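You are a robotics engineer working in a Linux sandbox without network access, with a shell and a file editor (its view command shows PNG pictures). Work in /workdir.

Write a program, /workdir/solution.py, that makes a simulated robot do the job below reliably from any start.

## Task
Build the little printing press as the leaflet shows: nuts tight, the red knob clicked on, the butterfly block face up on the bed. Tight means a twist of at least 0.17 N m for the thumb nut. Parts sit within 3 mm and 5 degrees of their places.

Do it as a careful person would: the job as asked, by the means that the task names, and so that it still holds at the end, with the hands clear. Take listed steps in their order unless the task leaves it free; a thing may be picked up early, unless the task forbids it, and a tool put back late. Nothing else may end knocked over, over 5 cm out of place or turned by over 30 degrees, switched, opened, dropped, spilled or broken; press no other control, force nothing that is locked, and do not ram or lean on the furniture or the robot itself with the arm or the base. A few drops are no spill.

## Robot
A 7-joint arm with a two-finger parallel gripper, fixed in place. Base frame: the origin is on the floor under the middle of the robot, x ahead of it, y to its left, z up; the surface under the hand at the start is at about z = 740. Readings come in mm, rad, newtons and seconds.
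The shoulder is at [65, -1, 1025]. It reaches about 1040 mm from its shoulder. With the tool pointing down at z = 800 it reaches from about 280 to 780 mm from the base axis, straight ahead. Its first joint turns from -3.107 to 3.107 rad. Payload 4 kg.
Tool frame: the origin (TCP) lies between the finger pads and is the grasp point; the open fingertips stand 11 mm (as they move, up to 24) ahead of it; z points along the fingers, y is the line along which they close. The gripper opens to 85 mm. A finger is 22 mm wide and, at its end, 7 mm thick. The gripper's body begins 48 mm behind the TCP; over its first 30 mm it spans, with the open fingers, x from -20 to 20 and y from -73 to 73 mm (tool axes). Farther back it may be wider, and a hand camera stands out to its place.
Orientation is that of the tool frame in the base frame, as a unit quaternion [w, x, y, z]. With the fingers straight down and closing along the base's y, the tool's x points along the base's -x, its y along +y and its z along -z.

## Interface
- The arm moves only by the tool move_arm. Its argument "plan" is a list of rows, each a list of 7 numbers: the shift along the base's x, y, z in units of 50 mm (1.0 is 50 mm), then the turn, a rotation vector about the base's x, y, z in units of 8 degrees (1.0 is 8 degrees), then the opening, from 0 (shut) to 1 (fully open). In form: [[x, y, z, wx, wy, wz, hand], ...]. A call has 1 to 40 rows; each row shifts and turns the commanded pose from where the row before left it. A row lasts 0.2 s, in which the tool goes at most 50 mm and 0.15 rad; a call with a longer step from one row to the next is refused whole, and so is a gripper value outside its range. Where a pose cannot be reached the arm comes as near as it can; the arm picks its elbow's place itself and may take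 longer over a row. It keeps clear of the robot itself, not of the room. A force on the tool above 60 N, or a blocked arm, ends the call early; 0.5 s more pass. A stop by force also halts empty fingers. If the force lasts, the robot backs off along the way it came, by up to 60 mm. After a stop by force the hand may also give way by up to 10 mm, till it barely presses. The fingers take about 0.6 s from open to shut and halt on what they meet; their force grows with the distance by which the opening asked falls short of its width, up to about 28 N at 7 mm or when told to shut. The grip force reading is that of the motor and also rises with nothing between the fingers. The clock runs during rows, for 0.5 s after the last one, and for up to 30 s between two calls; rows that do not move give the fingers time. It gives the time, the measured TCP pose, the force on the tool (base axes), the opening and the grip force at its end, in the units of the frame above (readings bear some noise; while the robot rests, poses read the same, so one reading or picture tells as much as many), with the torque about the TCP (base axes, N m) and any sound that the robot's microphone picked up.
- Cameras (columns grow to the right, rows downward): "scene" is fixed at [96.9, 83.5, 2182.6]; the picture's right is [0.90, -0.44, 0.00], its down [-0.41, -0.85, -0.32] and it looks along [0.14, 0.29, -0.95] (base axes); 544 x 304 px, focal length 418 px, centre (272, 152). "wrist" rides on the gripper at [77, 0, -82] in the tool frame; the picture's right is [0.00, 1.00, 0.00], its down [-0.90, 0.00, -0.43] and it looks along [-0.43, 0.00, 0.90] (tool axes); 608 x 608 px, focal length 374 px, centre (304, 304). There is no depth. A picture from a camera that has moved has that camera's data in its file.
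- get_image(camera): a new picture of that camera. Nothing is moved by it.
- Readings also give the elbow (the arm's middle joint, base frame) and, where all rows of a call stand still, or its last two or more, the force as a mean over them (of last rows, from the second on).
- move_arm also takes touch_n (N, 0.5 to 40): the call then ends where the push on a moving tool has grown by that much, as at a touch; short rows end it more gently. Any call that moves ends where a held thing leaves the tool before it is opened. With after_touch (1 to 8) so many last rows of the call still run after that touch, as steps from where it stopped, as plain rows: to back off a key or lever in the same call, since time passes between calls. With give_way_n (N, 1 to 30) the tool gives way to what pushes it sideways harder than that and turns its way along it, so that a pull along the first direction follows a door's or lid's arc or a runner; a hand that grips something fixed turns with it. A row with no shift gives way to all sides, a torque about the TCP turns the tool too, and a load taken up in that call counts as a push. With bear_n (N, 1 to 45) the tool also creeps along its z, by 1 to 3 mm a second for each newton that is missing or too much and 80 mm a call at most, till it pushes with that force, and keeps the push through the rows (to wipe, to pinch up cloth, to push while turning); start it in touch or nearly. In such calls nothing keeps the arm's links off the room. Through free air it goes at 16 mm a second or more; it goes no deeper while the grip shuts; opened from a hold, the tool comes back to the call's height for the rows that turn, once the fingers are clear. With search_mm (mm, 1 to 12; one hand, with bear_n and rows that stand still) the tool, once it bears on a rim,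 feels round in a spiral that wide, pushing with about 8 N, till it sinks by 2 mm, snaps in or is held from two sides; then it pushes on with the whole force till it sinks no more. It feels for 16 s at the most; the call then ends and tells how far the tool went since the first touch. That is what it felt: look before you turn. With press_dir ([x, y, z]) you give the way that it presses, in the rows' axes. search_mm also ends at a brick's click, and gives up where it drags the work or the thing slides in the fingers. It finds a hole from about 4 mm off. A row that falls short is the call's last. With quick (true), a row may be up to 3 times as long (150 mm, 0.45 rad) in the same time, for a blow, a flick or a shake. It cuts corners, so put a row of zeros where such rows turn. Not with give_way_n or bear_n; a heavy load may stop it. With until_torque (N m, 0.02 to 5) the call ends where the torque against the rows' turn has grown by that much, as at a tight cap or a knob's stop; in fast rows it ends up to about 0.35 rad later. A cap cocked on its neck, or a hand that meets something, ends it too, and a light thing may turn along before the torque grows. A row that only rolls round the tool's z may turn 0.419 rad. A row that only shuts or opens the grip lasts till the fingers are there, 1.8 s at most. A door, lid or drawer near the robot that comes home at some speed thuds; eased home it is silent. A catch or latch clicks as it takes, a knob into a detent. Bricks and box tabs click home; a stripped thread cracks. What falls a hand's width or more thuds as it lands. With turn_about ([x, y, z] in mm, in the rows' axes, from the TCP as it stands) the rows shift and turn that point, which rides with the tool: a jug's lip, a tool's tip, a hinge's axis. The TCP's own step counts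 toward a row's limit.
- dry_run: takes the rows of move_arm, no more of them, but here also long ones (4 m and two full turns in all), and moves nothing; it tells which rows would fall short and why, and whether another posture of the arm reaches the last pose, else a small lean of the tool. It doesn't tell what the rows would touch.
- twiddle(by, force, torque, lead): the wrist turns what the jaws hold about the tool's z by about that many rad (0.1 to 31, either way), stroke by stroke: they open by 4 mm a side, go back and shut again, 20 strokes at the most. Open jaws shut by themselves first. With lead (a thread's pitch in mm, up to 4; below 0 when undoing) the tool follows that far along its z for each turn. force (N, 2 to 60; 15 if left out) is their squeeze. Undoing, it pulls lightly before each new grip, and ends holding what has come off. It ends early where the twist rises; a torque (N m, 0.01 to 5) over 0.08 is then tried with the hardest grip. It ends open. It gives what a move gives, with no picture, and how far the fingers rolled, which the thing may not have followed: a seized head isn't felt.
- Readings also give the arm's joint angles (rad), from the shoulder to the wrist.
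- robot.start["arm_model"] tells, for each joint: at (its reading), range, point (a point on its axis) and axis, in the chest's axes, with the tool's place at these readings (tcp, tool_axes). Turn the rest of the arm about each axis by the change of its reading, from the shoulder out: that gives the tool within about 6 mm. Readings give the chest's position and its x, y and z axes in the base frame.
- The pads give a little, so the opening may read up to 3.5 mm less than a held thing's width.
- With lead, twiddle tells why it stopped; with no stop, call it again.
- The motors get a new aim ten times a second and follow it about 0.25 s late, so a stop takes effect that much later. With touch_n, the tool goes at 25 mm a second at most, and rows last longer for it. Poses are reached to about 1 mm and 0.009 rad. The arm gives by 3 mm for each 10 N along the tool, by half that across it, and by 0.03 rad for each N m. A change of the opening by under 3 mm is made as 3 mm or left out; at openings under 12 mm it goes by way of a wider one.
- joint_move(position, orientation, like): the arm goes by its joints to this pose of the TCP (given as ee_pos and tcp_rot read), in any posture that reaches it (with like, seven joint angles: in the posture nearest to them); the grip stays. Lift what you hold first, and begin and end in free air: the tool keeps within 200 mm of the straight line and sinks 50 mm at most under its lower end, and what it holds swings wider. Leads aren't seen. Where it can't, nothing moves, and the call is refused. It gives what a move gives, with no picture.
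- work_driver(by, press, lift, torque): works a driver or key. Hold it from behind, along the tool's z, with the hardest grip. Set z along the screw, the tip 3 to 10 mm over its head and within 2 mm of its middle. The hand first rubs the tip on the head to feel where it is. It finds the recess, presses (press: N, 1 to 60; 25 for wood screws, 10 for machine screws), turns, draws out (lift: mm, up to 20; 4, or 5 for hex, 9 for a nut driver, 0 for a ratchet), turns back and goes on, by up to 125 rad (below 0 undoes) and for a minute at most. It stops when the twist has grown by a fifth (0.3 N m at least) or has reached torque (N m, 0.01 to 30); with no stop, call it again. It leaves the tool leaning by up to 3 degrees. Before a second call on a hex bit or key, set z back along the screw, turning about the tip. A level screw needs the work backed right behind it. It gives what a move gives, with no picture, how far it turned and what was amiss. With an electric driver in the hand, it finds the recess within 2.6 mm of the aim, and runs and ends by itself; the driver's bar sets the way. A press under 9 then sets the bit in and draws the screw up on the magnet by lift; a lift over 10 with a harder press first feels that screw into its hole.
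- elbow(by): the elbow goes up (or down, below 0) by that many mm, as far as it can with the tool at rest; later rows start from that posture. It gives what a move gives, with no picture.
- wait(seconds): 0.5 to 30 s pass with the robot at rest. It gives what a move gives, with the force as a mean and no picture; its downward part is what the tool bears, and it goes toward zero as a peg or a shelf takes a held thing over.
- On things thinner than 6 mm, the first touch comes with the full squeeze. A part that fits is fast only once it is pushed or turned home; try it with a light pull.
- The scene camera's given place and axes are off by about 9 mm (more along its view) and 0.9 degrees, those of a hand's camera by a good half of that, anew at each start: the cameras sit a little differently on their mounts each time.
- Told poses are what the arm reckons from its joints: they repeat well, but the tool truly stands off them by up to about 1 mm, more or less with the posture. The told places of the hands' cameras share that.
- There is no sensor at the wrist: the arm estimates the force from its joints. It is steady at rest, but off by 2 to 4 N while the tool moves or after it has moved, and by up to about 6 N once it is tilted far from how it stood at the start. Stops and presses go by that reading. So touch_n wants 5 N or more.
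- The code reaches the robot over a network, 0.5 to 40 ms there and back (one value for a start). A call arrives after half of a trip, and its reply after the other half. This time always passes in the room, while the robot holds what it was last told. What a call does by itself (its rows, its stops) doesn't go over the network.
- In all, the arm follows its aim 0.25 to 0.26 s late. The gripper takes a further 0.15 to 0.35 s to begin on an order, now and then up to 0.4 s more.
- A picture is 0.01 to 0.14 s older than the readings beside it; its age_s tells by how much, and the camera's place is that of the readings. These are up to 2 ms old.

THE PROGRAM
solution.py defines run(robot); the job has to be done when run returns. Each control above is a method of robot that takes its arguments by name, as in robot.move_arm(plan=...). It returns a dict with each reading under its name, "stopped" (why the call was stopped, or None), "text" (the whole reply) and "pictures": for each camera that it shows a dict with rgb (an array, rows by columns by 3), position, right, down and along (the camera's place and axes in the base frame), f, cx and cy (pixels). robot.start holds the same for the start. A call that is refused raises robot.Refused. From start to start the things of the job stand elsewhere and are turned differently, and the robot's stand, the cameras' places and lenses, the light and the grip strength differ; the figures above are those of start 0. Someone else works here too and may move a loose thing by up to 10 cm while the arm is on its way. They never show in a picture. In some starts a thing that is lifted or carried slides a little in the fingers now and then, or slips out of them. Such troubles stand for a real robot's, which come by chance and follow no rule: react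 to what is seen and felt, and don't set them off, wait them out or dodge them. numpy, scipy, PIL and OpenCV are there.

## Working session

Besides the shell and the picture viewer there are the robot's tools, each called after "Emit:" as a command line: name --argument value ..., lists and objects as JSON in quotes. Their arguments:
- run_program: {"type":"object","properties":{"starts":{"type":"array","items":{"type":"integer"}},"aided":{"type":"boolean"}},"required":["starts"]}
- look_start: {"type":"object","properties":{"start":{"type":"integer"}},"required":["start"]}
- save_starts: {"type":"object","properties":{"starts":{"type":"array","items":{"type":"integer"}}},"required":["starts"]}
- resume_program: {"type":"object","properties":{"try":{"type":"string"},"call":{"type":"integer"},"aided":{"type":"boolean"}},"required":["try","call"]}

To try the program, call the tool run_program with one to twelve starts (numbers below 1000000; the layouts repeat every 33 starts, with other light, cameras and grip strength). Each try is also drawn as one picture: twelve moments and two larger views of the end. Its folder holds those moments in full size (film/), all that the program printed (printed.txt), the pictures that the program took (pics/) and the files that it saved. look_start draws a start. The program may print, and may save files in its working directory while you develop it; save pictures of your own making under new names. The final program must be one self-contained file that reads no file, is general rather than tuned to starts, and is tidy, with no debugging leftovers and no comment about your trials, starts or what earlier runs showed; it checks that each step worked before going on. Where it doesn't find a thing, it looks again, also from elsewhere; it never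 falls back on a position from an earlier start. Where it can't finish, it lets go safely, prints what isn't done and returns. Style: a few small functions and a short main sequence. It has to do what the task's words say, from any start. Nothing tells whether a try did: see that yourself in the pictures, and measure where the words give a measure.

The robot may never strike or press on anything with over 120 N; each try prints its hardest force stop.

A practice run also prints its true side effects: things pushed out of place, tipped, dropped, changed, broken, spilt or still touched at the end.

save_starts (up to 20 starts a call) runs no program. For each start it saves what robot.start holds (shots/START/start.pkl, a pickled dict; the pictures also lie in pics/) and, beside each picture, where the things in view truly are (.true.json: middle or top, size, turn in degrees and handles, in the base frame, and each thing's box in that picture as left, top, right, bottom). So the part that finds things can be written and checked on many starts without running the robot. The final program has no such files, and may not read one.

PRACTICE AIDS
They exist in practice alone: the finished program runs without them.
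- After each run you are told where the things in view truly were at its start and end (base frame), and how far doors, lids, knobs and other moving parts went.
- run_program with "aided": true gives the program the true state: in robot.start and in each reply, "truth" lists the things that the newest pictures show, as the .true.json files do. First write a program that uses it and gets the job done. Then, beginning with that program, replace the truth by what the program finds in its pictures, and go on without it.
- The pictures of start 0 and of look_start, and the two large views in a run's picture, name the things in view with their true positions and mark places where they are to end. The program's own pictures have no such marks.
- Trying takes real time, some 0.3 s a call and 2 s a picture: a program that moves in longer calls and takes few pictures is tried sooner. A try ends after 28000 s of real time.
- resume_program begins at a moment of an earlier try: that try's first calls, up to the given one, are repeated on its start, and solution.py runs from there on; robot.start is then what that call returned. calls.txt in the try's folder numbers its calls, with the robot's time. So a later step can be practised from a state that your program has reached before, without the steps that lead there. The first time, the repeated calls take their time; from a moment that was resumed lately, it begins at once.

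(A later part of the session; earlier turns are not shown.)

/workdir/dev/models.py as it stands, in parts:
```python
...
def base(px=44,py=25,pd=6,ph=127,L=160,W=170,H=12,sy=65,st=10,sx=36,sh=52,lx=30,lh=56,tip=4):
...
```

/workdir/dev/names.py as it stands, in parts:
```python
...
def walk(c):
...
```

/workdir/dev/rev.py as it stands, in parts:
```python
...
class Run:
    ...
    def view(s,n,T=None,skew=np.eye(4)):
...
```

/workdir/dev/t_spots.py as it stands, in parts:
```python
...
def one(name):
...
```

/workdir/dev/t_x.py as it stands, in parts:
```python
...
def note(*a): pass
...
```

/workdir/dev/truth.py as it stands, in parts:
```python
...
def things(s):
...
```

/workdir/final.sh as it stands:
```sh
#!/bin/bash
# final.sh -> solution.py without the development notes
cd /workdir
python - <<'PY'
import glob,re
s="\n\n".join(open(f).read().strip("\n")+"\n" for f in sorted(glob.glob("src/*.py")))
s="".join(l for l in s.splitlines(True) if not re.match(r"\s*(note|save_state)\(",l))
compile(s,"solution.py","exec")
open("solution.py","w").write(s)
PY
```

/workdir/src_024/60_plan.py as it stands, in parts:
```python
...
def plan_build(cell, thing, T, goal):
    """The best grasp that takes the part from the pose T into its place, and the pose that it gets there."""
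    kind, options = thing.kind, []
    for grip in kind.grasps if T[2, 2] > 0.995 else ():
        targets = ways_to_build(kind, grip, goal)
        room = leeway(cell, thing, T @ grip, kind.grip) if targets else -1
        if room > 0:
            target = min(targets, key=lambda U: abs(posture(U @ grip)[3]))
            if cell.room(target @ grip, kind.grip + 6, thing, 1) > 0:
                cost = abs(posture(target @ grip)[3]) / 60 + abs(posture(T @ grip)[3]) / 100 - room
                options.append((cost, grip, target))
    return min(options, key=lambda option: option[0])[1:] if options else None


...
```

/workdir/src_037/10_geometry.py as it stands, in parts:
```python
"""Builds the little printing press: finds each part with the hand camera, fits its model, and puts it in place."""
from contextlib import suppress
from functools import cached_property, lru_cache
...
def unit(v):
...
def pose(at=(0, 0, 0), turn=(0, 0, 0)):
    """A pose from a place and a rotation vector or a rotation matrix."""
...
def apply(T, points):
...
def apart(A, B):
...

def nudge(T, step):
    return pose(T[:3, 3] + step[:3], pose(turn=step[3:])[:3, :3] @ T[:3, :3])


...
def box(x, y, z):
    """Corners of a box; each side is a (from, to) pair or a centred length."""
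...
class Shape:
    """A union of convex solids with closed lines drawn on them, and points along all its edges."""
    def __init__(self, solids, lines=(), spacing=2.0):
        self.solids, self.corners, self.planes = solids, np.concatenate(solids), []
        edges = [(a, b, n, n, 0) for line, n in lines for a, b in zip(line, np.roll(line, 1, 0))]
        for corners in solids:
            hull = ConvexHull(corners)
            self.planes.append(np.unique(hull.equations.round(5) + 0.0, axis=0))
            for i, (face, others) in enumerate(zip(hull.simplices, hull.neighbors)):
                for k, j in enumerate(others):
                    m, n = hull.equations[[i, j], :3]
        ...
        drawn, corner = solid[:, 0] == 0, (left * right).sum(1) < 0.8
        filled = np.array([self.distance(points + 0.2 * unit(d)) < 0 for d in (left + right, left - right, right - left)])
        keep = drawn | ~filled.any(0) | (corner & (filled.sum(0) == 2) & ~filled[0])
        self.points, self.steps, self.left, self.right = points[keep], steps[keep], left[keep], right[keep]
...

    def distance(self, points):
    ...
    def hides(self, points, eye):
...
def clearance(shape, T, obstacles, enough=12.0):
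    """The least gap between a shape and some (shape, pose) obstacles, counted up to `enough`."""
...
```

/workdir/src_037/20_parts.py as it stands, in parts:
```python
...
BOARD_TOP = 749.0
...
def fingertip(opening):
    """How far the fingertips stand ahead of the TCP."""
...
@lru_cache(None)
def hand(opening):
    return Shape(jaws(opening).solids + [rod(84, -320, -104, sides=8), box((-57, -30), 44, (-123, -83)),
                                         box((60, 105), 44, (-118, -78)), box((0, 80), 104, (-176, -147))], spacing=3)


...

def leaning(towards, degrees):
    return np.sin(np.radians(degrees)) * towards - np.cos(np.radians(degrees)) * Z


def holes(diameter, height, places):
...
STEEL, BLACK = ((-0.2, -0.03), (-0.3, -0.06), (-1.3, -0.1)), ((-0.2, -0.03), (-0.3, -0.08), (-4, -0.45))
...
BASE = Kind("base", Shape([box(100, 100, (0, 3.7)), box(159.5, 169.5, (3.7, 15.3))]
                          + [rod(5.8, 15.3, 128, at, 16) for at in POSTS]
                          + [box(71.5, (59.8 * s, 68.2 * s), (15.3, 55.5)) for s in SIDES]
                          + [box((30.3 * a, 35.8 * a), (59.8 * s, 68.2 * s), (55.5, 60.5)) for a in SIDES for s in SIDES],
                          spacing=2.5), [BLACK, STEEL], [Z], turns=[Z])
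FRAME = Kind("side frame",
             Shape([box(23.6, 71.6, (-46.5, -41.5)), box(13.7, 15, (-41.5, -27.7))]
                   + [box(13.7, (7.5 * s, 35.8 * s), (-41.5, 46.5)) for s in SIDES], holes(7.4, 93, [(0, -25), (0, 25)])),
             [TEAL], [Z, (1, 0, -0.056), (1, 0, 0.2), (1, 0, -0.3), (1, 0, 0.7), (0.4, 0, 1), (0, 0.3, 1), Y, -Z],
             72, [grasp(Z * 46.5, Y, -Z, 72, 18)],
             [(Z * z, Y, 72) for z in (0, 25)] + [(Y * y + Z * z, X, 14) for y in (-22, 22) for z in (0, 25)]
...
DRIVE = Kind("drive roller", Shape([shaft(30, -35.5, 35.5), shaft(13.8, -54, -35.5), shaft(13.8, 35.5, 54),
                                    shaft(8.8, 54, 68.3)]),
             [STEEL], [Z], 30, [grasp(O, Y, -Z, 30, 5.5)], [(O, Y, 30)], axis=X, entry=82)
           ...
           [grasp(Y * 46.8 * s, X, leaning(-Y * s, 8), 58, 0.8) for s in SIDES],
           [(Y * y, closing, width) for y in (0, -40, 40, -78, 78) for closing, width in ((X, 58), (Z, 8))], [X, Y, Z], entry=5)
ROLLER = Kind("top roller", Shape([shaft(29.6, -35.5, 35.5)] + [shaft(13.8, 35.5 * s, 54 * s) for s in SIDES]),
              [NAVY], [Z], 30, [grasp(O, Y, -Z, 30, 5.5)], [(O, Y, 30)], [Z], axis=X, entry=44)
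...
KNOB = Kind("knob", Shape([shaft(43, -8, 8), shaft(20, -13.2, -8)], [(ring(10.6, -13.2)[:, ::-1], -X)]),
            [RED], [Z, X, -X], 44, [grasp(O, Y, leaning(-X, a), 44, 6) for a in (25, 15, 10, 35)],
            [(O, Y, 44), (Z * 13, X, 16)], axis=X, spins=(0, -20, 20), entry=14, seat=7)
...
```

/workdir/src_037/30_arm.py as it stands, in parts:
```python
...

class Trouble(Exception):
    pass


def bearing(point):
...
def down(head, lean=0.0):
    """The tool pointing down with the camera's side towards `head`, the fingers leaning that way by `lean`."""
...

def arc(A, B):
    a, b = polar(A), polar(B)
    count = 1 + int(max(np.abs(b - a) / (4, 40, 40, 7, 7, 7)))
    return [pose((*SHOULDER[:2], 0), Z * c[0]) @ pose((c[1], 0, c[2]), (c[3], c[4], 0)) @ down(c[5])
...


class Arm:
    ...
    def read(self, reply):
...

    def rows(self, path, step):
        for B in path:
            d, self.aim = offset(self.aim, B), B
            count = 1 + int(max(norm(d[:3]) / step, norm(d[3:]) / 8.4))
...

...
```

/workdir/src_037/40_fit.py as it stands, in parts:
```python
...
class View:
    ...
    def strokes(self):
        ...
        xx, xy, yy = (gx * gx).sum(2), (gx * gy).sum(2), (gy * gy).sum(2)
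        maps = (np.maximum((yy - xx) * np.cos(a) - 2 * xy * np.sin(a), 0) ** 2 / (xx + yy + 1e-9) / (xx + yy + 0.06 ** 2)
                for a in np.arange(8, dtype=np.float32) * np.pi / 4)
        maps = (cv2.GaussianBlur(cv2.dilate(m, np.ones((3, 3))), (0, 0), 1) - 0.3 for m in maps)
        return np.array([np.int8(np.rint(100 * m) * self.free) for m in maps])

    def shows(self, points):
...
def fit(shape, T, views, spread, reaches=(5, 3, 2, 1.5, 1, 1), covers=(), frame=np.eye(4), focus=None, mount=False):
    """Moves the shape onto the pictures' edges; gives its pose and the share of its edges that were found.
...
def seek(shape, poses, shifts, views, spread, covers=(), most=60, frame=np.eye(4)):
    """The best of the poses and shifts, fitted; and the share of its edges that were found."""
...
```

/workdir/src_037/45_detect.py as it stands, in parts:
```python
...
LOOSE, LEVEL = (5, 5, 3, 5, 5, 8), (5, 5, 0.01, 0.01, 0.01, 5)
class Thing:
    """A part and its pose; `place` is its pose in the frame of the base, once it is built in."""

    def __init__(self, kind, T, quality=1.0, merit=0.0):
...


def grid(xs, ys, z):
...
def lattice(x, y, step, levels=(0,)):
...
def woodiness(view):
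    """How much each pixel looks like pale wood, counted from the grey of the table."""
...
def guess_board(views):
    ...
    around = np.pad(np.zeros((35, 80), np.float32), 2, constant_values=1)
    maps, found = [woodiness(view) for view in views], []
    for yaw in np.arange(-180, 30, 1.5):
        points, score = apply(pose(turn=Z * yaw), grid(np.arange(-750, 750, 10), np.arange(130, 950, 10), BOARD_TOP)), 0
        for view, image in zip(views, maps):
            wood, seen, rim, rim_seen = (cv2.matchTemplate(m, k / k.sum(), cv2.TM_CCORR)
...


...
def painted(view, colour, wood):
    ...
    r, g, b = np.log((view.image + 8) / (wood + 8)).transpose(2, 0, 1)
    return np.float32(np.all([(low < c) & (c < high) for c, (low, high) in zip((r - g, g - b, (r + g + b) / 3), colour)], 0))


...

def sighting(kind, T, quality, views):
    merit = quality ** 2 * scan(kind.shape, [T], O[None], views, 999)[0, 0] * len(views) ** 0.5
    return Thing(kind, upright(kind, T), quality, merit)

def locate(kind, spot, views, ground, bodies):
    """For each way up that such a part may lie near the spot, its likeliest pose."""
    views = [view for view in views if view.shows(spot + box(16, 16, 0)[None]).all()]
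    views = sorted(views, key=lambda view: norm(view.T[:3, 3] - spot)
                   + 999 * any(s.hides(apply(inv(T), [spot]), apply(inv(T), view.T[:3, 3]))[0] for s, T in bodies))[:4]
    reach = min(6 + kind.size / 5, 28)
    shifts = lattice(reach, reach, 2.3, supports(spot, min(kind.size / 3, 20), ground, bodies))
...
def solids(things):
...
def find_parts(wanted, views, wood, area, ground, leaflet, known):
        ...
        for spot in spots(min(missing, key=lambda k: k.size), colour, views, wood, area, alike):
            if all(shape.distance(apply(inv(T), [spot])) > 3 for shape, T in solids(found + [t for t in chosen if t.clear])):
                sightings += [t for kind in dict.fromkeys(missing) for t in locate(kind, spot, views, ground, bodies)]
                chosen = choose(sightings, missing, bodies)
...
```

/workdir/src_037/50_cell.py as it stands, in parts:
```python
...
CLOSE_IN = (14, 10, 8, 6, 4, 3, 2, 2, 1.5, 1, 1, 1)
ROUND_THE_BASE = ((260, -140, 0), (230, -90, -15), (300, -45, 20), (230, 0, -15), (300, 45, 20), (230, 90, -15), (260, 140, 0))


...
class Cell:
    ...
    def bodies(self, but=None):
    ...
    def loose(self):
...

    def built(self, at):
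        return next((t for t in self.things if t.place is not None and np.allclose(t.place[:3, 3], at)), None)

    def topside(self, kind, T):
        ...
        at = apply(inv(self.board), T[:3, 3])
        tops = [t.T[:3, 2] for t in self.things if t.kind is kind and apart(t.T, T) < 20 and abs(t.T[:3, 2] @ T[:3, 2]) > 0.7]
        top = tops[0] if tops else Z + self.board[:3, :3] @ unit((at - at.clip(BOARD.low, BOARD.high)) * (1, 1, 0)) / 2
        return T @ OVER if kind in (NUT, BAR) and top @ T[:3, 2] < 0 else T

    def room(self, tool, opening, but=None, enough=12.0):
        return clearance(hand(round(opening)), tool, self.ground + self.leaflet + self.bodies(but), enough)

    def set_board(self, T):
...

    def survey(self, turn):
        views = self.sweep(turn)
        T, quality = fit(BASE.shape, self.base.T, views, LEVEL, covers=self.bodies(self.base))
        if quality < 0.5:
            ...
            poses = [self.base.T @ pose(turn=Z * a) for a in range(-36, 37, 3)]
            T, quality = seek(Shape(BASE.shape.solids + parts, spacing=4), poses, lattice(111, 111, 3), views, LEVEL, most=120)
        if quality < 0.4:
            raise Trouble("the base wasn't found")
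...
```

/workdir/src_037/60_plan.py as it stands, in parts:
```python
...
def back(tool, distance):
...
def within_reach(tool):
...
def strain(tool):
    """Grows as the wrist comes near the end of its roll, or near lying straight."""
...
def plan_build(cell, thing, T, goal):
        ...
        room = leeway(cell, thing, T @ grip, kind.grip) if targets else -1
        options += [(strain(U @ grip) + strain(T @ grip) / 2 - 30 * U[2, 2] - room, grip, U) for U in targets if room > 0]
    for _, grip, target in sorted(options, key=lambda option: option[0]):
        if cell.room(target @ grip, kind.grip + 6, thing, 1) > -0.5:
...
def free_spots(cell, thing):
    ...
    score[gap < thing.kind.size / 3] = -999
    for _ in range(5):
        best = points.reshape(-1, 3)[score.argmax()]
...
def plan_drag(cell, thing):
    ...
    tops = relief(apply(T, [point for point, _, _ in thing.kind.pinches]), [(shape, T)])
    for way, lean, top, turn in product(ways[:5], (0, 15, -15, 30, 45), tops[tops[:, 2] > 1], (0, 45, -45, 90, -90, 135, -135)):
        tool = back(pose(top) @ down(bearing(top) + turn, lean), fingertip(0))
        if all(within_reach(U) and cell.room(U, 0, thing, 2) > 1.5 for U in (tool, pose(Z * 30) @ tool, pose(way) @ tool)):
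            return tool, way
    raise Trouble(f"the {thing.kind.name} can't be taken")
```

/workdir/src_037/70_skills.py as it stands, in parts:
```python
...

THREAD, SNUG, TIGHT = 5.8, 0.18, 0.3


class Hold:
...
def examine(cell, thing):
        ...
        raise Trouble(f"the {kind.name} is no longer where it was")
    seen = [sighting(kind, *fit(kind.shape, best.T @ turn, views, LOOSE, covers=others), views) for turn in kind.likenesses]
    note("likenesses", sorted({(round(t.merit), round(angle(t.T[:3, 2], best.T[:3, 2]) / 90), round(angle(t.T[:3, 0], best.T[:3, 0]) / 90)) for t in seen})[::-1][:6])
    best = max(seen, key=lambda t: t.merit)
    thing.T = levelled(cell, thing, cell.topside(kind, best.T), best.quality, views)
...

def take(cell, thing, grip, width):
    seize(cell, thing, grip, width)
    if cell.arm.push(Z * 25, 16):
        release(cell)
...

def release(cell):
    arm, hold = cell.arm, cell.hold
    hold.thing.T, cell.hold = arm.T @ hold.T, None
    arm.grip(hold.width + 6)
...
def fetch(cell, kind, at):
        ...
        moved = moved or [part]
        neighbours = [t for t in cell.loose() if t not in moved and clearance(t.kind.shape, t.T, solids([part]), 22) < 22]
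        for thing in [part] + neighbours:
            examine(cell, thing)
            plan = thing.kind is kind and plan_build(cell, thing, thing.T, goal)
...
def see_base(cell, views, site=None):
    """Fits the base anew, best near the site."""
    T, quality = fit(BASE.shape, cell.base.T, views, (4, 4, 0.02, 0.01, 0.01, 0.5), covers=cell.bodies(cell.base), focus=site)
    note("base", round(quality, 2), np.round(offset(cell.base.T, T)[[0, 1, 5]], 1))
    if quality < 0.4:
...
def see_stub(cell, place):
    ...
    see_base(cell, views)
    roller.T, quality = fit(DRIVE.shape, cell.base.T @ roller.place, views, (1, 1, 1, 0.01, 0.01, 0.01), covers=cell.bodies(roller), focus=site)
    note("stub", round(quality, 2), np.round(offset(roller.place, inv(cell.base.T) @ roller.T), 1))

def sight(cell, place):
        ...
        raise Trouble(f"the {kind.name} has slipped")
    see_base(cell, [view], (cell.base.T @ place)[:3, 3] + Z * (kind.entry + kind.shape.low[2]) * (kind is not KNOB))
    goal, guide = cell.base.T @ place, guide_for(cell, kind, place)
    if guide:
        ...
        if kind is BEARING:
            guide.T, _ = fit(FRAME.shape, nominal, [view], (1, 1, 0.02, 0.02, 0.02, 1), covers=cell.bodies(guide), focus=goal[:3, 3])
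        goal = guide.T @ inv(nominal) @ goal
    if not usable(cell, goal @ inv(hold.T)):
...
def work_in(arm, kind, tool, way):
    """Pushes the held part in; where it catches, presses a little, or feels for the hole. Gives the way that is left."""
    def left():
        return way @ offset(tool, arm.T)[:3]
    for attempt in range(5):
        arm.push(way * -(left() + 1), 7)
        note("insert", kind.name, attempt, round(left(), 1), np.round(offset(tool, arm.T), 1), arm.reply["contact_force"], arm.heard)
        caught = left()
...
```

```bash
cd /workdir && python - <<'E'
def sub(f,a,b,n=1):
    f='src/'+f; s=open(f).read(); assert s.count(a)==n,(a,s.count(a)); open(f,'w').write(s.replace(a,b))
g='10_geometry.py'
sub(g,'''"""Builds the little printing press: finds each part with the hand camera, fits its model, and puts it in place."""
''','''"""Builds the little printing press.

The hand camera finds the board, the base and the parts by fitting their shapes to the edges in its pictures. Each step
of the leaflet then takes a part, turns it upright if need be, puts it in by sight and touch, and looks at the result.
After a mishap the table is looked over again and the step is repeated. The main sequence is at the end of this file.
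"""
''')
sub(g,'''        filled = np.array([self.distance(points + 0.2 * unit(d)) < 0 for d in (left + right, left - right, right - left)])
''','''        around = (left + right, left - right, right - left)
        filled = np.array([self.distance(points + 0.2 * unit(d)) < 0 for d in around])
''')
sub(g,'''def nudge(T, step):
''','''def nudge(T, step):
    """The pose shifted, and turned about its own place, by a step such as `offset` gives."""
''')
p='20_parts.py'
sub(p,'''                          + [box((30.3 * a, 35.8 * a), (59.8 * s, 68.2 * s), (55.5, 60.5)) for a in SIDES for s in SIDES],
                          spacing=2.5), [BLACK, STEEL], [Z], turns=[Z])''','''                          + [box((30.3 * a, 35.8 * a), (59.8 * s, 68.2 * s), (55.5, 60.5))
                             for a in SIDES for s in SIDES], spacing=2.5),
            [BLACK, STEEL], [Z], turns=[Z])''')
sub(p,'''                   + [box(13.7, (7.5 * s, 35.8 * s), (-41.5, 46.5)) for s in SIDES], holes(7.4, 93, [(0, -25), (0, 25)])),''','''                   + [box(13.7, (7.5 * s, 35.8 * s), (-41.5, 46.5)) for s in SIDES],
                   holes(7.4, 93, [(0, -25), (0, 25)])),''')
sub(p,'''for closing, width in ((X, 58), (Z, 8))], [X, Y, Z], entry=5)''','''for closing, width in ((X, 58), (Z, 8))],
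           [X, Y, Z], entry=5)''')
sub(p,'''def hand(opening):
''','''def hand(opening):
    """The whole hand with its wrist and camera: what has to stay clear of things."""
''')
sub(p,'''def leaning(towards, degrees):
''','''def leaning(towards, degrees):
    """A way down that leans by so much."""
''')
a='30_arm.py'
sub(a,'''class Trouble(Exception):
    pass
''','''class Trouble(Exception):
    """Something didn't go as planned."""
''')
sub(a,'''def arc(A, B):
''','''def arc(A, B):
    """Poses on a way from A to B that goes round the shoulder."""
''')
sub(a,'''    def rows(self, path, step):
''','''    def rows(self, path, step):
        """Cuts the way through the poses into rows of at most `step`, and takes the aim along."""
''')
f='40_fit.py'
sub(f,'''        maps = (np.maximum((yy - xx) * np.cos(a) - 2 * xy * np.sin(a), 0) ** 2 / (xx + yy + 1e-9) / (xx + yy + 0.06 ** 2)
                for a in np.arange(8, dtype=np.float32) * np.pi / 4)
''','''        maps = (np.maximum((yy - xx) * np.cos(a) - 2 * xy * np.sin(a), 0) ** 2 / (xx + yy + 1e-9)
                / (xx + yy + 0.06 ** 2) for a in np.arange(8, dtype=np.float32) * np.pi / 4)
''')
d='45_detect.py'
sub(d,'''    """A part and its pose; `place` is its pose in the frame of the base, once it is built in."""
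''','''    """A part, its pose T and how well it was seen; `place` is its pose in the base's frame, once it is built in."""
''')
sub(d,'''    return np.float32(np.all([(low < c) & (c < high) for c, (low, high) in zip((r - g, g - b, (r + g + b) / 3), colour)], 0))
''','''    channels = (r - g, g - b, (r + g + b) / 3)
    return np.float32(np.all([(low < c) & (c < high) for c, (low, high) in zip(channels, colour)], 0))
''')
sub(d,'''        points, score = apply(pose(turn=Z * yaw), grid(np.arange(-750, 750, 10), np.arange(130, 950, 10), BOARD_TOP)), 0
''','''        points, score = apply(pose(turn=Z * yaw), table), 0
''')
sub(d,'''    maps, found = [woodiness(view) for view in views], []
''','''    table = grid(np.arange(-750, 750, 10), np.arange(130, 950, 10), BOARD_TOP)
    maps, found = [woodiness(view) for view in views], []
''')
sub(d,'''def sighting(kind, T, quality, views):
''','''def sighting(kind, T, quality, views):
    """A fitted part, with a merit that grows with the length of the edges that bear it out."""
''')
sub(d,'''    views = [view for view in views if view.shows(spot + box(16, 16, 0)[None]).all()]
    views = sorted(views, key=lambda view: norm(view.T[:3, 3] - spot)
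                   + 999 * any(s.hides(apply(inv(T), [spot]), apply(inv(T), view.T[:3, 3]))[0] for s, T in bodies))[:4]
''','''    def drawback(view):
        eye = view.T[:3, 3]
        return any(shape.hides(apply(inv(T), [spot]), apply(inv(T), eye))[0] for shape, T in bodies), norm(eye - spot)
    views = sorted((view for view in views if view.shows(spot + box(16, 16, 0)[None]).all()), key=drawback)[:4]
''')
sub(d,'''            if all(shape.distance(apply(inv(T), [spot])) > 3 for shape, T in solids(found + [t for t in chosen if t.clear])):
''','''            sure = solids(found + [thing for thing in chosen if thing.clear])
            if all(shape.distance(apply(inv(T), [spot])) > 3 for shape, T in sure):
''')
c='50_cell.py'
sub(c,'''ROUND_THE_BASE = ((260, -140, 0), (230, -90, -15), (300, -45, 20), (230, 0, -15), (300, 45, 20), (230, 90, -15), (260, 140, 0))
''','''# The distances, turns and leans from which the base is looked at to find how the camera sits on its mount.
ROUND_THE_BASE = ((260, -140, 0), (230, -90, -15), (300, -45, 20), (230, 0, -15), (300, 45, 20), (230, 90, -15),
                  (260, 140, 0))
''')
sub(c,'''        tops = [t.T[:3, 2] for t in self.things if t.kind is kind and apart(t.T, T) < 20 and abs(t.T[:3, 2] @ T[:3, 2]) > 0.7]
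''','''        tops = [t.T[:3, 2] for t in self.things
                if t.kind is kind and apart(t.T, T) < 20 and abs(t.T[:3, 2] @ T[:3, 2]) > 0.7]
''')
sub(c,'''    def survey(self, turn):
''','''    def survey(self, turn):
        """Finds the press and the loose parts anew, wherever they have got to."""
''')
sub(c,'''            T, quality = seek(Shape(BASE.shape.solids + parts, spacing=4), poses, lattice(111, 111, 3), views, LEVEL, most=120)
''','''            press = Shape(BASE.shape.solids + parts, spacing=4)
            T, quality = seek(press, poses, lattice(111, 111, 3), views, LEVEL, most=120)
''')
sub(c,'''    def room(self, tool, opening, but=None, enough=12.0):
''','''    def room(self, tool, opening, but=None, enough=12.0):
        """The gap between the hand in this pose and everything else."""
''')
sub(c,'''    def built(self, at):
''','''    def built(self, at):
        """The part that is built in at this place, if there is one."""
''')
l='60_plan.py'
sub(l,'''        options += [(strain(U @ grip) + strain(T @ grip) / 2 - 30 * U[2, 2] - room, grip, U) for U in targets if room > 0]
''','''        if room > 0:
            options += [(strain(U @ grip) + strain(T @ grip) / 2 - 30 * U[2, 2] - room, grip, U) for U in targets]
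''')
sub(l,'''    for way, lean, top, turn in product(ways[:5], (0, 15, -15, 30, 45), tops[tops[:, 2] > 1], (0, 45, -45, 90, -90, 135, -135)):
        tool = back(pose(top) @ down(bearing(top) + turn, lean), fingertip(0))
        if all(within_reach(U) and cell.room(U, 0, thing, 2) > 1.5 for U in (tool, pose(Z * 30) @ tool, pose(way) @ tool)):
''','''    leans, turns = (0, 15, -15, 30, 45), (0, 45, -45, 90, -90, 135, -135)
    for way, lean, top, turn in product(ways[:5], leans, tops[tops[:, 2] > 1], turns):
        tool = back(pose(top) @ down(bearing(top) + turn, lean), fingertip(0))
        path = (pose(Z * 30) @ tool, tool, pose(way) @ tool)
        if all(within_reach(U) and cell.room(U, 0, thing, 2) > 1.5 for U in path):
''')
k='70_skills.py'
sub(k,'''THREAD, SNUG, TIGHT = 5.8, 0.18, 0.3
''','''THREAD = 5.8  # mm that a nut runs down, one for each turn
SNUG, TIGHT = 0.18, 0.3  # N m
''')
sub(k,'''    seen = [sighting(kind, *fit(kind.shape, best.T @ turn, views, LOOSE, covers=others), views) for turn in kind.likenesses]
''','''    seen = [sighting(kind, *fit(kind.shape, best.T @ turn, views, LOOSE, covers=others), views)
            for turn in kind.likenesses]
''')
sub(k,'''def take(cell, thing, grip, width):
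''','''def take(cell, thing, grip, width):
    """Grasps the part and lifts it gently."""
''')
sub(k,'''def release(cell):
''','''def release(cell):
    """Lets go, and draws the hand back along its fingers."""
''')
sub(k,'''    see_base(cell, [view], (cell.base.T @ place)[:3, 3] + Z * (kind.entry + kind.shape.low[2]) * (kind is not KNOB))
''','''    mouth = (cell.base.T @ place)[:3, 3] + Z * (kind.entry + kind.shape.low[2]) * (kind is not KNOB)
    see_base(cell, [view], mouth)
''')
sub(k,'''    T, quality = fit(BASE.shape, cell.base.T, views, (4, 4, 0.02, 0.01, 0.01, 0.5), covers=cell.bodies(cell.base), focus=site)
''','''    spread = (4, 4, 0.02, 0.01, 0.01, 0.5)
    T, quality = fit(BASE.shape, cell.base.T, views, spread, covers=cell.bodies(cell.base), focus=site)
''')
sub(k,'''    roller.T, quality = fit(DRIVE.shape, cell.base.T @ roller.place, views, (1, 1, 1, 0.01, 0.01, 0.01), covers=cell.bodies(roller), focus=site)
    note("stub", round(quality, 2), np''','''    spread = (1, 1, 1, 0.01, 0.01, 0.01)
    roller.T, _ = fit(DRIVE.shape, cell.base.T @ roller.place, views, spread, covers=cell.bodies(roller), focus=site)
    note("stub", np''')
sub(k,'''            guide.T, _ = fit(FRAME.shape, nominal, [view], (1, 1, 0.02, 0.02, 0.02, 1), covers=cell.bodies(guide), focus=goal[:3, 3])
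''','''            spread = (1, 1, 0.02, 0.02, 0.02, 1)
            guide.T, _ = fit(FRAME.shape, nominal, [view], spread, covers=cell.bodies(guide), focus=goal[:3, 3])
''')
sub(k,'''    """Pushes the held part in; where it catches, presses a little, or feels for the hole. Gives the way that is left."""
''','''    """Pushes the held part in; where it catches, presses a little or feels for the hole. Gives the way still left."""
''')
sub(k,'for attempt in range(5):','for _ in range(5):')
sub(k,'note("insert", kind.name, attempt, ','note("insert", kind.name, _, ')
sub(k,'''        neighbours = [t for t in cell.loose() if t not in moved and clearance(t.kind.shape, t.T, solids([part]), 22) < 22]
''','''        neighbours = [t for t in cell.loose()
                      if t not in moved and clearance(t.kind.shape, t.T, solids([part]), 22) < 22]
''')
E
./final.sh && python dev/names.py solution.py; awk 'length>120{print FILENAME":"FNR": "length": "$0}' solution.py; python - <<'E'
import ast
t=ast.parse(open('/workdir/solution.py').read())
for f in ast.walk(t):
    if isinstance(f,ast.FunctionDef):
        st={n.id for n in ast.walk(f) if isinstance(n,ast.Name) and isinstance(n.ctx,ast.Store)}|{a.arg for a in f.args.args}
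        ld={n.id for n in ast.walk(f) if isinstance(n,ast.Name) and isinstance(n.ctx,ast.Load)}
        if st-ld-{'_','self'}: print(f.name,st-ld-{'_'})
        if f.end_lineno-f.lineno>22: print('long',f.name,f.end_lineno-f.lineno)
E
grep -n "print\|#" solution.py
```

```text
scan {'row'}
long __init__ 24
1:"""Builds the little printing press.
17:# ---------------------------------------------------------------- geometry (mm, degrees, 4 x 4 poses)
164:# ---------------------------------------------------------------- the hand and the parts
232:# Ranges of log(red / green), log(green / blue) and log(brightness), each counted from the colour of the board.
292:# The leaflet's steps in their order: a kind and its place in the frame of the base.
300:# ---------------------------------------------------------------- the arm
446:# ---------------------------------------------------------------- fitting shapes to pictures
582:# ---------------------------------------------------------------- finding things in pictures
663:        image *= area[..., 2] > BOARD_TOP - 1  # The table round the board is white too.
755:# ---------------------------------------------------------------- the work place
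759:# The distances, turns and leans from which the base is looked at to find how the camera sits on its mount.
917:# ---------------------------------------------------------------- choosing grasps
1081:# ---------------------------------------------------------------- taking and placing
1083:THREAD = 5.8  # mm that a nut runs down, one for each turn
1084:SNUG, TIGHT = 0.18, 0.3  # N m
1249:# ---------------------------------------------------------------- building the press
1436:# ---------------------------------------------------------------- the main sequence
1470:            print(f"Not sure: a {thing.kind.name} isn't seen in its place.")
1482:        print(f"Stopped: {trouble}. Not done:", ", ".join(kind.name for kind, _ in steps) or "the last look")
```

Emit:
run_program --starts '[327,328,329,330,331,332,333,334,335,336]'

```text
start 327: the program ran to its end; ended at 1865 s after 632 calls; force stops 0; side effects: none; picture: runs/038_start327/film.png
truly, at the start (base frame, mm): press base middle [426.0, 56.0, 813.0], turned -96.0 degrees; side frame middle [533.0, 252.0, 795.0], turned -171.0 degrees; bearing block middle [544.0, 367.0, 760.0], turned -105.0 degrees; bridge bar middle [615.0, 400.0, 754.0], turned -101.0 degrees; side frame middle [459.0, -160.0, 795.0], turned 99.0 degrees; bearing block middle [504.0, -267.0, 760.0], turned 159.0 degrees; bridge bar middle [523.0, -210.0, 754.0], turned 107.0 degrees; drive roller middle [372.0, -117.0, 774.0], turned 179.0 degrees; top roller middle [369.0, 348.0, 774.0], turned 179.0 degrees; press bed middle [395.0, 224.0, 753.0], turned -88.0 degrees; butterfly printing block middle [459.0, -94.0, 754.0], turned -135.0 degrees; thumb nut middle [375.0, 445.0, 755.0], turned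 -149.0 degrees; thumb nut middle [527.0, 487.0, 752.0], turned 120.0 degrees; thumb nut middle [428.0, -227.0, 755.0], turned -112.0 degrees; thumb nut middle [277.0, -283.0, 751.0], turned 83.0 degrees; drive knob middle [374.0, -254.0, 781.0], turned -180.0 degrees
truly, at the end (base frame, mm): press base middle [425.0, 56.0, 813.0], turned -96.0 degrees; side frame middle [431.0, 100.0, 811.0], turned -97.0 degrees; bearing block middle [431.0, 100.0, 846.0], turned -97.0 degrees; bridge bar middle [420.0, 12.0, 863.0], turned -96.0 degrees; side frame middle [421.0, 12.0, 811.0], turned -96.0 degrees; bearing block middle [421.0, 12.0, 846.0], turned -96.0 degrees; bridge bar middle [431.0, 100.0, 863.0], turned -97.0 degrees; drive roller middle [425.0, 49.0, 790.0], turned 174.0 degrees; top roller middle [427.0, 56.0, 828.0], turned 174.0 degrees; press bed middle [426.0, 57.0, 809.0], turned -96.0 degrees; butterfly printing block middle [372.0, 63.0, 818.0], turned -97.0 degrees; thumb nut middle [455.0, 97.0, 874.0], turned 157.0 degrees; thumb nut middle [396.0, 15.0, 874.0], turned -177.0 degrees; thumb nut middle [406.0, 103.0, 874.0], turned -104.0 degrees; thumb nut middle [445.0, 9.0, 874.0], turned -34.0 degrees; drive knob middle [419.0, -10.0, 790.0], turned 174.0 degrees

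start 328: the program ran to its end; ended at 2471 s after 961 calls; force stops 0; side effects: none; picture: runs/038_start328/film.png
truly, at the start (base frame, mm): press base middle [496.0, 411.0, 813.0], turned -45.0 degrees; side frame middle [415.0, 655.0, 795.0], turned 37.0 degrees; bearing block middle [337.0, 728.0, 760.0], turned -179.0 degrees; bridge bar middle [284.0, 661.0, 754.0], turned 21.0 degrees; side frame middle [731.0, 305.0, 795.0], turned -142.0 degrees; bearing block middle [482.0, 175.0, 760.0], turned -78.0 degrees; bridge bar middle [620.0, 337.0, 754.0], turned 164.0 degrees; drive roller middle [561.0, 184.0, 774.0], turned -135.0 degrees; top roller middle [231.0, 514.0, 774.0], turned -135.0 degrees; press bed middle [337.0, 443.0, 753.0], turned -43.0 degrees; butterfly printing block middle [576.0, 62.0, 754.0], turned 67.0 degrees; thumb nut middle [213.0, 690.0, 752.0], turned -79.0 degrees; thumb nut middle [209.0, 474.0, 755.0], turned 109.0 degrees; thumb nut middle [675.0, 161.0, 755.0], turned -50.0 degrees; thumb nut middle [709.0, 248.0, 755.0], turned -1.0 degrees; drive knob middle [658.0, 88.0, 781.0], turned -135.0 degrees
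truly, at the end (base frame, mm): press base middle [496.0, 411.0, 813.0], turned -45.0 degrees; side frame middle [465.0, 443.0, 811.0], turned 135.0 degrees; bridge bar middle [527.0, 380.0, 863.0], turned -45.0 degrees; side frame middle [527.0, 380.0, 811.0], turned 135.0 degrees; bridge bar middle [465.0, 443.0, 863.0], turned 135.0 degrees; top roller middle [495.0, 411.0, 828.0], turned 45.0 degrees; press bed middle [497.0, 411.0, 809.0], turned -45.0 degrees; butterfly printing block middle [548.0, 146.0, 763.0], turned 46.0 degrees; thumb nut middle [482.0, 460.0, 874.0], turned 9.0 degrees; thumb nut middle [447.0, 425.0, 874.0], turned 94.0 degrees; thumb nut middle [509.0, 362.0, 874.0], turned -42.0 degrees; thumb nut middle [545.0, 397.0, 874.0], turned 12.0 degrees; drive knob middle [543.0, 364.0, 790.0], turned -136.0 degrees; press leaflet middle [789.0, 544.0, 873.0], turned -42.0 degrees; press board middle [474.0, 390.0, 753.0], turned -45.0 degrees
Stopped: the butterfly block can't be taken. Not done: butterfly block

start 329: the program ran to its end; ended at 1824 s after 635 calls; force stops 0; side effects: none; picture: runs/038_start329/film.png
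truly, at the start (base frame, mm): press base middle [460.0, 446.0, 813.0], turned -45.0 degrees; side frame middle [393.0, 699.0, 795.0], turned 73.0 degrees; bearing block middle [235.0, 601.0, 760.0], turned 77.0 degrees; bridge bar middle [107.0, 540.0, 754.0], turned -125.0 degrees; side frame middle [720.0, 206.0, 795.0], turned -66.0 degrees; bearing block middle [585.0, 242.0, 760.0], turned -162.0 degrees; bridge bar middle [711.0, 294.0, 754.0], turned 173.0 degrees; drive roller middle [525.0, 220.0, 774.0], turned -135.0 degrees; top roller middle [196.0, 549.0, 774.0], turned -135.0 degrees; press bed middle [301.0, 478.0, 753.0], turned -43.0 degrees; butterfly printing block middle [555.0, 351.0, 754.0], turned -3.0 degrees; thumb nut middle [175.0, 726.0, 751.0], turned 85.0 degrees; thumb nut middle [292.0, 330.0, 752.0], turned -64.0 degrees; thumb nut middle [634.0, 192.0, 755.0], turned -82.0 degrees; thumb nut middle [416.0, 203.0, 752.0], turned 144.0 degrees; drive knob middle [622.0, 123.0, 781.0], turned -135.0 degrees
truly, at the end (base frame, mm): press base middle [460.0, 446.0, 813.0], turned -45.0 degrees; side frame middle [430.0, 478.0, 811.0], turned 135.0 degrees; bearing block middle [429.0, 479.0, 846.0], turned -45.0 degrees; bridge bar middle [428.0, 478.0, 863.0], turned 135.0 degrees; side frame middle [493.0, 415.0, 811.0], turned -45.0 degrees; bearing block middle [493.0, 415.0, 846.0], turned 135.0 degrees; bridge bar middle [492.0, 414.0, 863.0], turned 135.0 degrees; drive roller middle [465.0, 442.0, 790.0], turned -135.0 degrees; top roller middle [461.0, 448.0, 828.0], turned -135.0 degrees; press bed middle [461.0, 447.0, 809.0], turned -45.0 degrees; butterfly printing block middle [422.0, 408.0, 818.0], turned -45.0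 degrees; thumb nut middle [474.0, 397.0, 874.0], turned 149.0 degrees; thumb nut middle [411.0, 460.0, 874.0], turned -64.0 degrees; thumb nut middle [447.0, 495.0, 874.0], turned -73.0 degrees; thumb nut middle [510.0, 432.0, 874.0], turned 122.0 degrees; press board middle [439.0, 425.0, 753.0], turned -45.0 degrees

start 330: the program ran to its end; ended at 1912 s after 652 calls; force stops 0; side effects: none; picture: runs/038_start330/film.png
truly, at the start (base frame, mm): press base middle [291.0, 455.0, 813.0], turned -22.0 degrees; side frame middle [149.0, 655.0, 795.0], turned 103.0 degrees; bearing block middle [97.0, 698.0, 760.0], turned -175.0 degrees; bridge bar middle [170.0, 777.0, 752.0], turned -54.0 degrees; side frame middle [465.0, 420.0, 795.0], turned -39.0 degrees; bearing block middle [534.0, 375.0, 760.0], turned -12.0 degrees; bridge bar middle [319.0, 220.0, 754.0], turned -143.0 degrees; drive roller middle [353.0, 252.0, 774.0], turned -134.0 degrees; top roller middle [10.0, 567.0, 774.0], turned -133.0 degrees; press bed middle [118.0, 501.0, 753.0], turned -41.0 degrees; butterfly printing block middle [580.0, 296.0, 754.0], turned -112.0 degrees; thumb nut middle [9.0, 748.0, 755.0], turned 0.0 degrees; thumb nut middle [-12.0, 516.0, 755.0], turned 43.0 degrees; thumb nut middle [499.0, 301.0, 755.0], turned -177.0 degrees; thumb nut middle [422.0, 354.0, 755.0], turned 92.0 degrees; drive knob middle [454.0, 160.0, 781.0], turned -133.0 degrees
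truly, at the end (base frame, mm): press base middle [286.0, 442.0, 813.0], turned -29.0 degrees; side frame middle [248.0, 464.0, 811.0], turned 152.0 degrees; bearing block middle [248.0, 465.0, 846.0], turned 152.0 degrees; bridge bar middle [325.0, 420.0, 863.0], turned 151.0 degrees; side frame middle [325.0, 420.0, 811.0], turned -30.0 degrees; bearing block middle [325.0, 421.0, 846.0], turned -30.0 degrees; bridge bar middle [247.0, 464.0, 863.0], turned 151.0 degrees; drive roller middle [292.0, 439.0, 790.0], turned -120.0 degrees; top roller middle [286.0, 443.0, 828.0], turned 60.0 degrees; press bed middle [287.0, 444.0, 809.0], turned -29.0 degrees; butterfly printing block middle [260.0, 395.0, 818.0], turned -29.0 degrees; thumb nut middle [313.0, 399.0, 874.0], turned 149.0 degrees; thumb nut middle [260.0, 486.0, 874.0], turned 32.0 degrees; thumb nut middle [337.0, 442.0, 874.0], turned -174.0 degrees; thumb nut middle [235.0, 443.0, 874.0], turned 87.0 degrees; drive knob middle [343.0, 410.0, 790.0], turned -120.0 degrees

start 331: the program ran to its end; ended at 2802 s after 1090 calls; force stops 0; side effects: none; picture: runs/038_start331/film.png
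truly, at the start (base frame, mm): press base middle [497.0, 398.0, 813.0], turned 143.0 degrees; side frame middle [607.0, 552.0, 795.0], turned 82.0 degrees; bearing block middle [325.0, 649.0, 760.0], turned 155.0 degrees; bridge bar middle [305.0, 574.0, 754.0], turned 54.0 degrees; side frame middle [754.0, 360.0, 795.0], turned 130.0 degrees; bearing block middle [515.0, 211.0, 760.0], turned 110.0 degrees; bridge bar middle [697.0, 255.0, 754.0], turned -36.0 degrees; drive roller middle [596.0, 220.0, 774.0], turned -136.0 degrees; top roller middle [266.0, 549.0, 774.0], turned -136.0 degrees; press bed middle [372.0, 478.0, 753.0], turned -43.0 degrees; butterfly printing block middle [629.0, 281.0, 754.0], turned -128.0 degrees; thumb nut middle [260.0, 678.0, 755.0], turned 171.0 degrees; thumb nut middle [179.0, 537.0, 755.0], turned -91.0 degrees; thumb nut middle [752.0, 124.0, 755.0], turned 20.0 degrees; thumb nut middle [758.0, 250.0, 755.0], turned 173.0 degrees; drive knob middle [693.0, 123.0, 781.0], turned -135.0 degrees
truly, at the end (base frame, mm): press base middle [497.0, 398.0, 813.0], turned 143.0 degrees; side frame middle [533.0, 371.0, 811.0], turned 143.0 degrees; bearing block middle [462.0, 427.0, 846.0], turned 143.0 degrees; bridge bar middle [461.0, 425.0, 863.0], turned -37.0 degrees; side frame middle [462.0, 426.0, 811.0], turned -37.0 degrees; bearing block middle [533.0, 372.0, 846.0], turned 143.0 degrees; bridge bar middle [532.0, 372.0, 863.0], turned -37.0 degrees; drive roller middle [490.0, 404.0, 790.0], turned 52.0 degrees; top roller middle [496.0, 399.0, 828.0], turned 53.0 degrees; press bed middle [496.0, 398.0, 809.0], turned -37.0 degrees; butterfly printing block middle [530.0, 442.0, 818.0], turned 143.0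 degrees; thumb nut middle [477.0, 445.0, 874.0], turned 131.0 degrees; thumb nut middle [446.0, 405.0, 874.0], turned -132.0 degrees; thumb nut middle [517.0, 351.0, 874.0], turned 39.0 degrees; thumb nut middle [548.0, 391.0, 874.0], turned -33.0 degrees; drive knob middle [444.0, 439.0, 790.0], turned 52.0 degrees

start 332: the program ran to its end; ended at 1991 s after 653 calls; force stops 0; side effects: none; picture: runs/038_start332/film.png
truly, at the start (base frame, mm): press base middle [487.0, 430.0, 813.0], turned 137.0 degrees; side frame middle [553.0, 531.0, 795.0], turned 43.0 degrees; bearing block middle [282.0, 669.0, 760.0], turned 72.0 degrees; bridge bar middle [256.0, 728.0, 754.0], turned 133.0 degrees; side frame middle [576.0, 289.0, 795.0], turned 40.0 degrees; bearing block middle [562.0, 115.0, 760.0], turned -158.0 degrees; bridge bar middle [712.0, 351.0, 754.0], turned -129.0 degrees; drive roller middle [529.0, 222.0, 774.0], turned -134.0 degrees; top roller middle [187.0, 539.0, 774.0], turned -134.0 degrees; press bed middle [295.0, 472.0, 753.0], turned -41.0 degrees; butterfly printing block middle [606.0, 51.0, 754.0], turned -162.0 degrees; thumb nut middle [102.0, 557.0, 755.0], turned 143.0 degrees; thumb nut middle [363.0, 295.0, 755.0], turned 130.0 degrees; thumb nut middle [428.0, 231.0, 755.0], turned 29.0 degrees; thumb nut middle [453.0, 189.0, 755.0], turned -147.0 degrees; drive knob middle [630.0, 130.0, 781.0], turned -133.0 degrees
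truly, at the end (base frame, mm): press base middle [487.0, 430.0, 813.0], turned 137.0 degrees; side frame middle [454.0, 460.0, 811.0], turned 136.0 degrees; bearing block middle [454.0, 460.0, 846.0], turned 136.0 degrees; bridge bar middle [454.0, 460.0, 863.0], turned 137.0 degrees; side frame middle [519.0, 399.0, 811.0], turned -43.0 degrees; bearing block middle [520.0, 399.0, 846.0], turned -43.0 degrees; bridge bar middle [520.0, 399.0, 863.0], turned -43.0 degrees; drive roller middle [482.0, 434.0, 790.0], turned 46.0 degrees; top roller middle [486.0, 430.0, 828.0], turned 47.0 degrees; press bed middle [487.0, 430.0, 809.0], turned -44.0 degrees; butterfly printing block middle [525.0, 471.0, 818.0], turned 137.0 degrees; thumb nut middle [471.0, 478.0, 874.0], turned 96.0 degrees; thumb nut middle [536.0, 417.0, 874.0], turned 111.0 degrees; thumb nut middle [437.0, 442.0, 874.0], turned 74.0 degrees; thumb nut middle [502.0, 381.0, 874.0], turned -136.0 degrees; drive knob middle [439.0, 475.0, 790.0], turned 46.0 degrees

start 333: the program ran to its end; ended at 1664 s after 542 calls; force stops 0; side effects: none; picture: runs/038_start333/film.png
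truly, at the start (base frame, mm): press base middle [374.0, 85.0, 813.0], turned -88.0 degrees; side frame middle [510.0, 286.0, 795.0], turned -90.0 degrees; bearing block middle [315.0, 341.0, 760.0], turned 164.0 degrees; bridge bar middle [604.0, 483.0, 753.0], turned -132.0 degrees; side frame middle [604.0, -89.0, 795.0], turned -10.0 degrees; bearing block middle [449.0, -60.0, 760.0], turned 87.0 degrees; bridge bar middle [517.0, -64.0, 754.0], turned -77.0 degrees; drive roller middle [377.0, -116.0, 774.0], turned 179.0 degrees; top roller middle [376.0, 350.0, 774.0], turned 179.0 degrees; press bed middle [401.0, 225.0, 753.0], turned -88.0 degrees; butterfly printing block middle [318.0, -189.0, 754.0], turned 12.0 degrees; thumb nut middle [363.0, 510.0, 746.0], turned -70.0 degrees; thumb nut middle [607.0, 355.0, 755.0], turned -107.0 degrees; thumb nut middle [450.0, -172.0, 755.0], turned 67.0 degrees; thumb nut middle [587.0, -174.0, 755.0], turned 130.0 degrees; drive knob middle [377.0, -253.0, 781.0], turned 180.0 degrees
truly, at the end (base frame, mm): press base middle [374.0, 86.0, 813.0], turned -88.0 degrees; side frame middle [373.0, 130.0, 811.0], turned -88.0 degrees; bearing block middle [375.0, 41.0, 846.0], turned 92.0 degrees; bridge bar middle [375.0, 42.0, 863.0], turned 92.0 degrees; side frame middle [375.0, 41.0, 811.0], turned 92.0 degrees; bearing block middle [373.0, 130.0, 846.0], turned 92.0 degrees; bridge bar middle [372.0, 131.0, 863.0], turned -88.0 degrees; drive roller middle [374.0, 79.0, 790.0], turned -179.0 degrees; top roller middle [374.0, 85.0, 828.0], turned -179.0 degrees; press bed middle [375.0, 86.0, 809.0], turned -88.0 degrees; butterfly printing block middle [320.0, 84.0, 818.0], turned -88.0 degrees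; thumb nut middle [350.0, 40.0, 874.0], turned -164.0 degrees; thumb nut middle [397.0, 131.0, 874.0], turned -171.0 degrees; thumb nut middle [347.0, 129.0, 874.0], turned 112.0 degrees; thumb nut middle [400.0, 42.0, 874.0], turned 148.0 degrees; press board middle [461.0, 90.0, 753.0], turned -90.0 degrees

start 334: the program ran to its end; ended at 1838 s after 621 calls; force stops 0; side effects: none; picture: runs/038_start334/film.png
truly, at the start (base frame, mm): press base middle [390.0, 375.0, 813.0], turned -45.0 degrees; side frame middle [248.0, 569.0, 795.0], turned -129.0 degrees; bearing block middle [267.0, 630.0, 760.0], turned -150.0 degrees; bridge bar middle [234.0, 694.0, 754.0], turned -15.0 degrees; side frame middle [580.0, 247.0, 795.0], turned 77.0 degrees; bearing block middle [485.0, 57.0, 760.0], turned 51.0 degrees; bridge bar middle [507.0, 179.0, 754.0], turned -128.0 degrees; drive roller middle [454.0, 149.0, 774.0], turned -135.0 degrees; top roller middle [125.0, 478.0, 774.0], turned -135.0 degrees; press bed middle [231.0, 407.0, 753.0], turned -43.0 degrees; butterfly printing block middle [443.0, 247.0, 754.0], turned -51.0 degrees; thumb nut middle [29.0, 617.0, 746.0], turned -3.0 degrees; thumb nut middle [361.0, 614.0, 746.0], turned -128.0 degrees; thumb nut middle [621.0, 88.0, 755.0], turned 105.0 degrees; thumb nut middle [401.0, 117.0, 755.0], turned -175.0 degrees; drive knob middle [552.0, 53.0, 781.0], turned -135.0 degrees
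truly, at the end (base frame, mm): press base middle [390.0, 375.0, 813.0], turned -45.0 degrees; side frame middle [359.0, 407.0, 811.0], turned -45.0 degrees; bearing block middle [359.0, 408.0, 846.0], turned 135.0 degrees; bridge bar middle [422.0, 344.0, 863.0], turned -45.0 degrees; side frame middle [422.0, 344.0, 811.0], turned -45.0 degrees; bearing block middle [422.0, 345.0, 846.0], turned 135.0 degrees; bridge bar middle [358.0, 407.0, 863.0], turned -45.0 degrees; drive roller middle [395.0, 372.0, 790.0], turned -135.0 degrees; top roller middle [391.0, 376.0, 828.0], turned -135.0 degrees; press bed middle [390.0, 375.0, 809.0], turned -45.0 degrees; butterfly printing block middle [352.0, 337.0, 818.0], turned -45.0 degrees; thumb nut middle [376.0, 425.0, 874.0], turned -53.0 degrees; thumb nut middle [341.0, 389.0, 874.0], turned -139.0 degrees; thumb nut middle [404.0, 326.0, 874.0], turned 117.0 degrees; thumb nut middle [439.0, 362.0, 874.0], turned -163.0 degrees; drive knob middle [436.0, 330.0, 790.0], turned -135.0 degrees

start 335: the program ran to its end; ended at 1953 s after 637 calls; force stops 0; side effects: none; picture: runs/038_start335/film.png
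truly, at the start (base frame, mm): press base middle [269.0, 395.0, 813.0], turned 129.0 degrees; side frame middle [317.0, 583.0, 795.0], turned 13.0 degrees; bearing block middle [363.0, 705.0, 751.0], turned -36.0 degrees; bridge bar middle [168.0, 759.0, 754.0], turned 124.0 degrees; side frame middle [608.0, 356.0, 795.0], turned 63.0 degrees; bearing block middle [403.0, 158.0, 760.0], turned 21.0 degrees; bridge bar middle [566.0, 320.0, 754.0], turned 53.0 degrees; drive roller middle [419.0, 255.0, 774.0], turned -136.0 degrees; top roller middle [90.0, 584.0, 774.0], turned -136.0 degrees; press bed middle [195.0, 513.0, 753.0], turned -43.0 degrees; butterfly printing block middle [601.0, 232.0, 754.0], turned 166.0 degrees; thumb nut middle [6.0, 629.0, 755.0], turned 96.0 degrees; thumb nut middle [21.0, 568.0, 755.0], turned 51.0 degrees; thumb nut middle [487.0, 247.0, 755.0], turned -117.0 degrees; thumb nut middle [494.0, 190.0, 755.0], turned 149.0 degrees; drive knob middle [516.0, 159.0, 781.0], turned -135.0 degrees
truly, at the end (base frame, mm): press base middle [269.0, 394.0, 813.0], turned 129.0 degrees; side frame middle [296.0, 360.0, 811.0], turned 128.0 degrees; bearing block middle [241.0, 430.0, 846.0], turned -51.0 degrees; bridge bar middle [241.0, 429.0, 863.0], turned 129.0 degrees; side frame middle [241.0, 430.0, 811.0], turned 129.0 degrees; bearing block middle [297.0, 360.0, 846.0], turned -52.0 degrees; bridge bar middle [297.0, 359.0, 863.0], turned 129.0 degrees; top roller middle [269.0, 394.0, 828.0], turned -141.0 degrees; press bed middle [269.0, 395.0, 809.0], turned -51.0 degrees; butterfly printing block middle [311.0, 429.0, 818.0], turned 129.0 degrees; thumb nut middle [260.0, 445.0, 874.0], turned 41.0 degrees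; thumb nut middle [221.0, 414.0, 874.0], turned -59.0 degrees; thumb nut middle [316.0, 375.0, 874.0], turned -112.0 degrees; thumb nut middle [277.0, 344.0, 874.0], turned -116.0 degrees; drive knob middle [228.0, 445.0, 790.0], turned 39.0 degrees; press board middle [333.0, 460.0, 753.0], turned -45.0 degrees

start 336: the program ran to its end; ended at 1809 s after 590 calls; force stops 0; side effects: none; picture: runs/038_start336/film.png
truly, at the start (base frame, mm): press base middle [291.0, 429.0, 813.0], turned -38.0 degrees; side frame middle [305.0, 701.0, 795.0], turned -74.0 degrees; bearing block middle [211.0, 690.0, 760.0], turned -138.0 degrees; bridge bar middle [221.0, 780.0, 754.0], turned -75.0 degrees; side frame middle [528.0, 455.0, 795.0], turned -170.0 degrees; bearing block middle [494.0, 267.0, 760.0], turned 107.0 degrees; bridge bar middle [612.0, 297.0, 754.0], turned -7.0 degrees; drive roller middle [419.0, 255.0, 774.0], turned -136.0 degrees; top roller middle [90.0, 584.0, 774.0], turned -136.0 degrees; press bed middle [154.0, 494.0, 753.0], turned 130.0 degrees; butterfly printing block middle [477.0, 393.0, 754.0], turned 42.0 degrees; thumb nut middle [28.0, 729.0, 751.0], turned -136.0 degrees; thumb nut middle [139.0, 631.0, 755.0], turned -112.0 degrees; thumb nut middle [480.0, 90.0, 755.0], turned 6.0 degrees; thumb nut middle [332.0, 277.0, 755.0], turned -31.0 degrees; drive knob middle [516.0, 159.0, 781.0], turned -135.0 degrees
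truly, at the end (base frame, mm): press base middle [291.0, 428.0, 813.0], turned -38.0 degrees; side frame middle [256.0, 456.0, 811.0], turned 142.0 degrees; bearing block middle [256.0, 456.0, 846.0], turned 142.0 degrees; bridge bar middle [257.0, 456.0, 863.0], turned 142.0 degrees; side frame middle [326.0, 400.0, 811.0], turned -39.0 degrees; bearing block middle [326.0, 401.0, 846.0], turned 141.0 degrees; bridge bar middle [327.0, 401.0, 863.0], turned -38.0 degrees; drive roller middle [296.0, 424.0, 790.0], turned -128.0 degrees; top roller middle [292.0, 428.0, 828.0], turned -128.0 degrees; press bed middle [291.0, 429.0, 809.0], turned 142.0 degrees; butterfly printing block middle [256.0, 384.0, 818.0], turned -38.0 degrees; thumb nut middle [272.0, 476.0, 874.0], turned 65.0 degrees; thumb nut middle [342.0, 420.0, 874.0], turned -163.0 degrees; thumb nut middle [311.0, 381.0, 874.0], turned 22.0 degrees; thumb nut middle [241.0, 436.0, 874.0], turned -41.0 degrees; press board middle [333.0, 460.0, 753.0], turned -45.0 degrees
```

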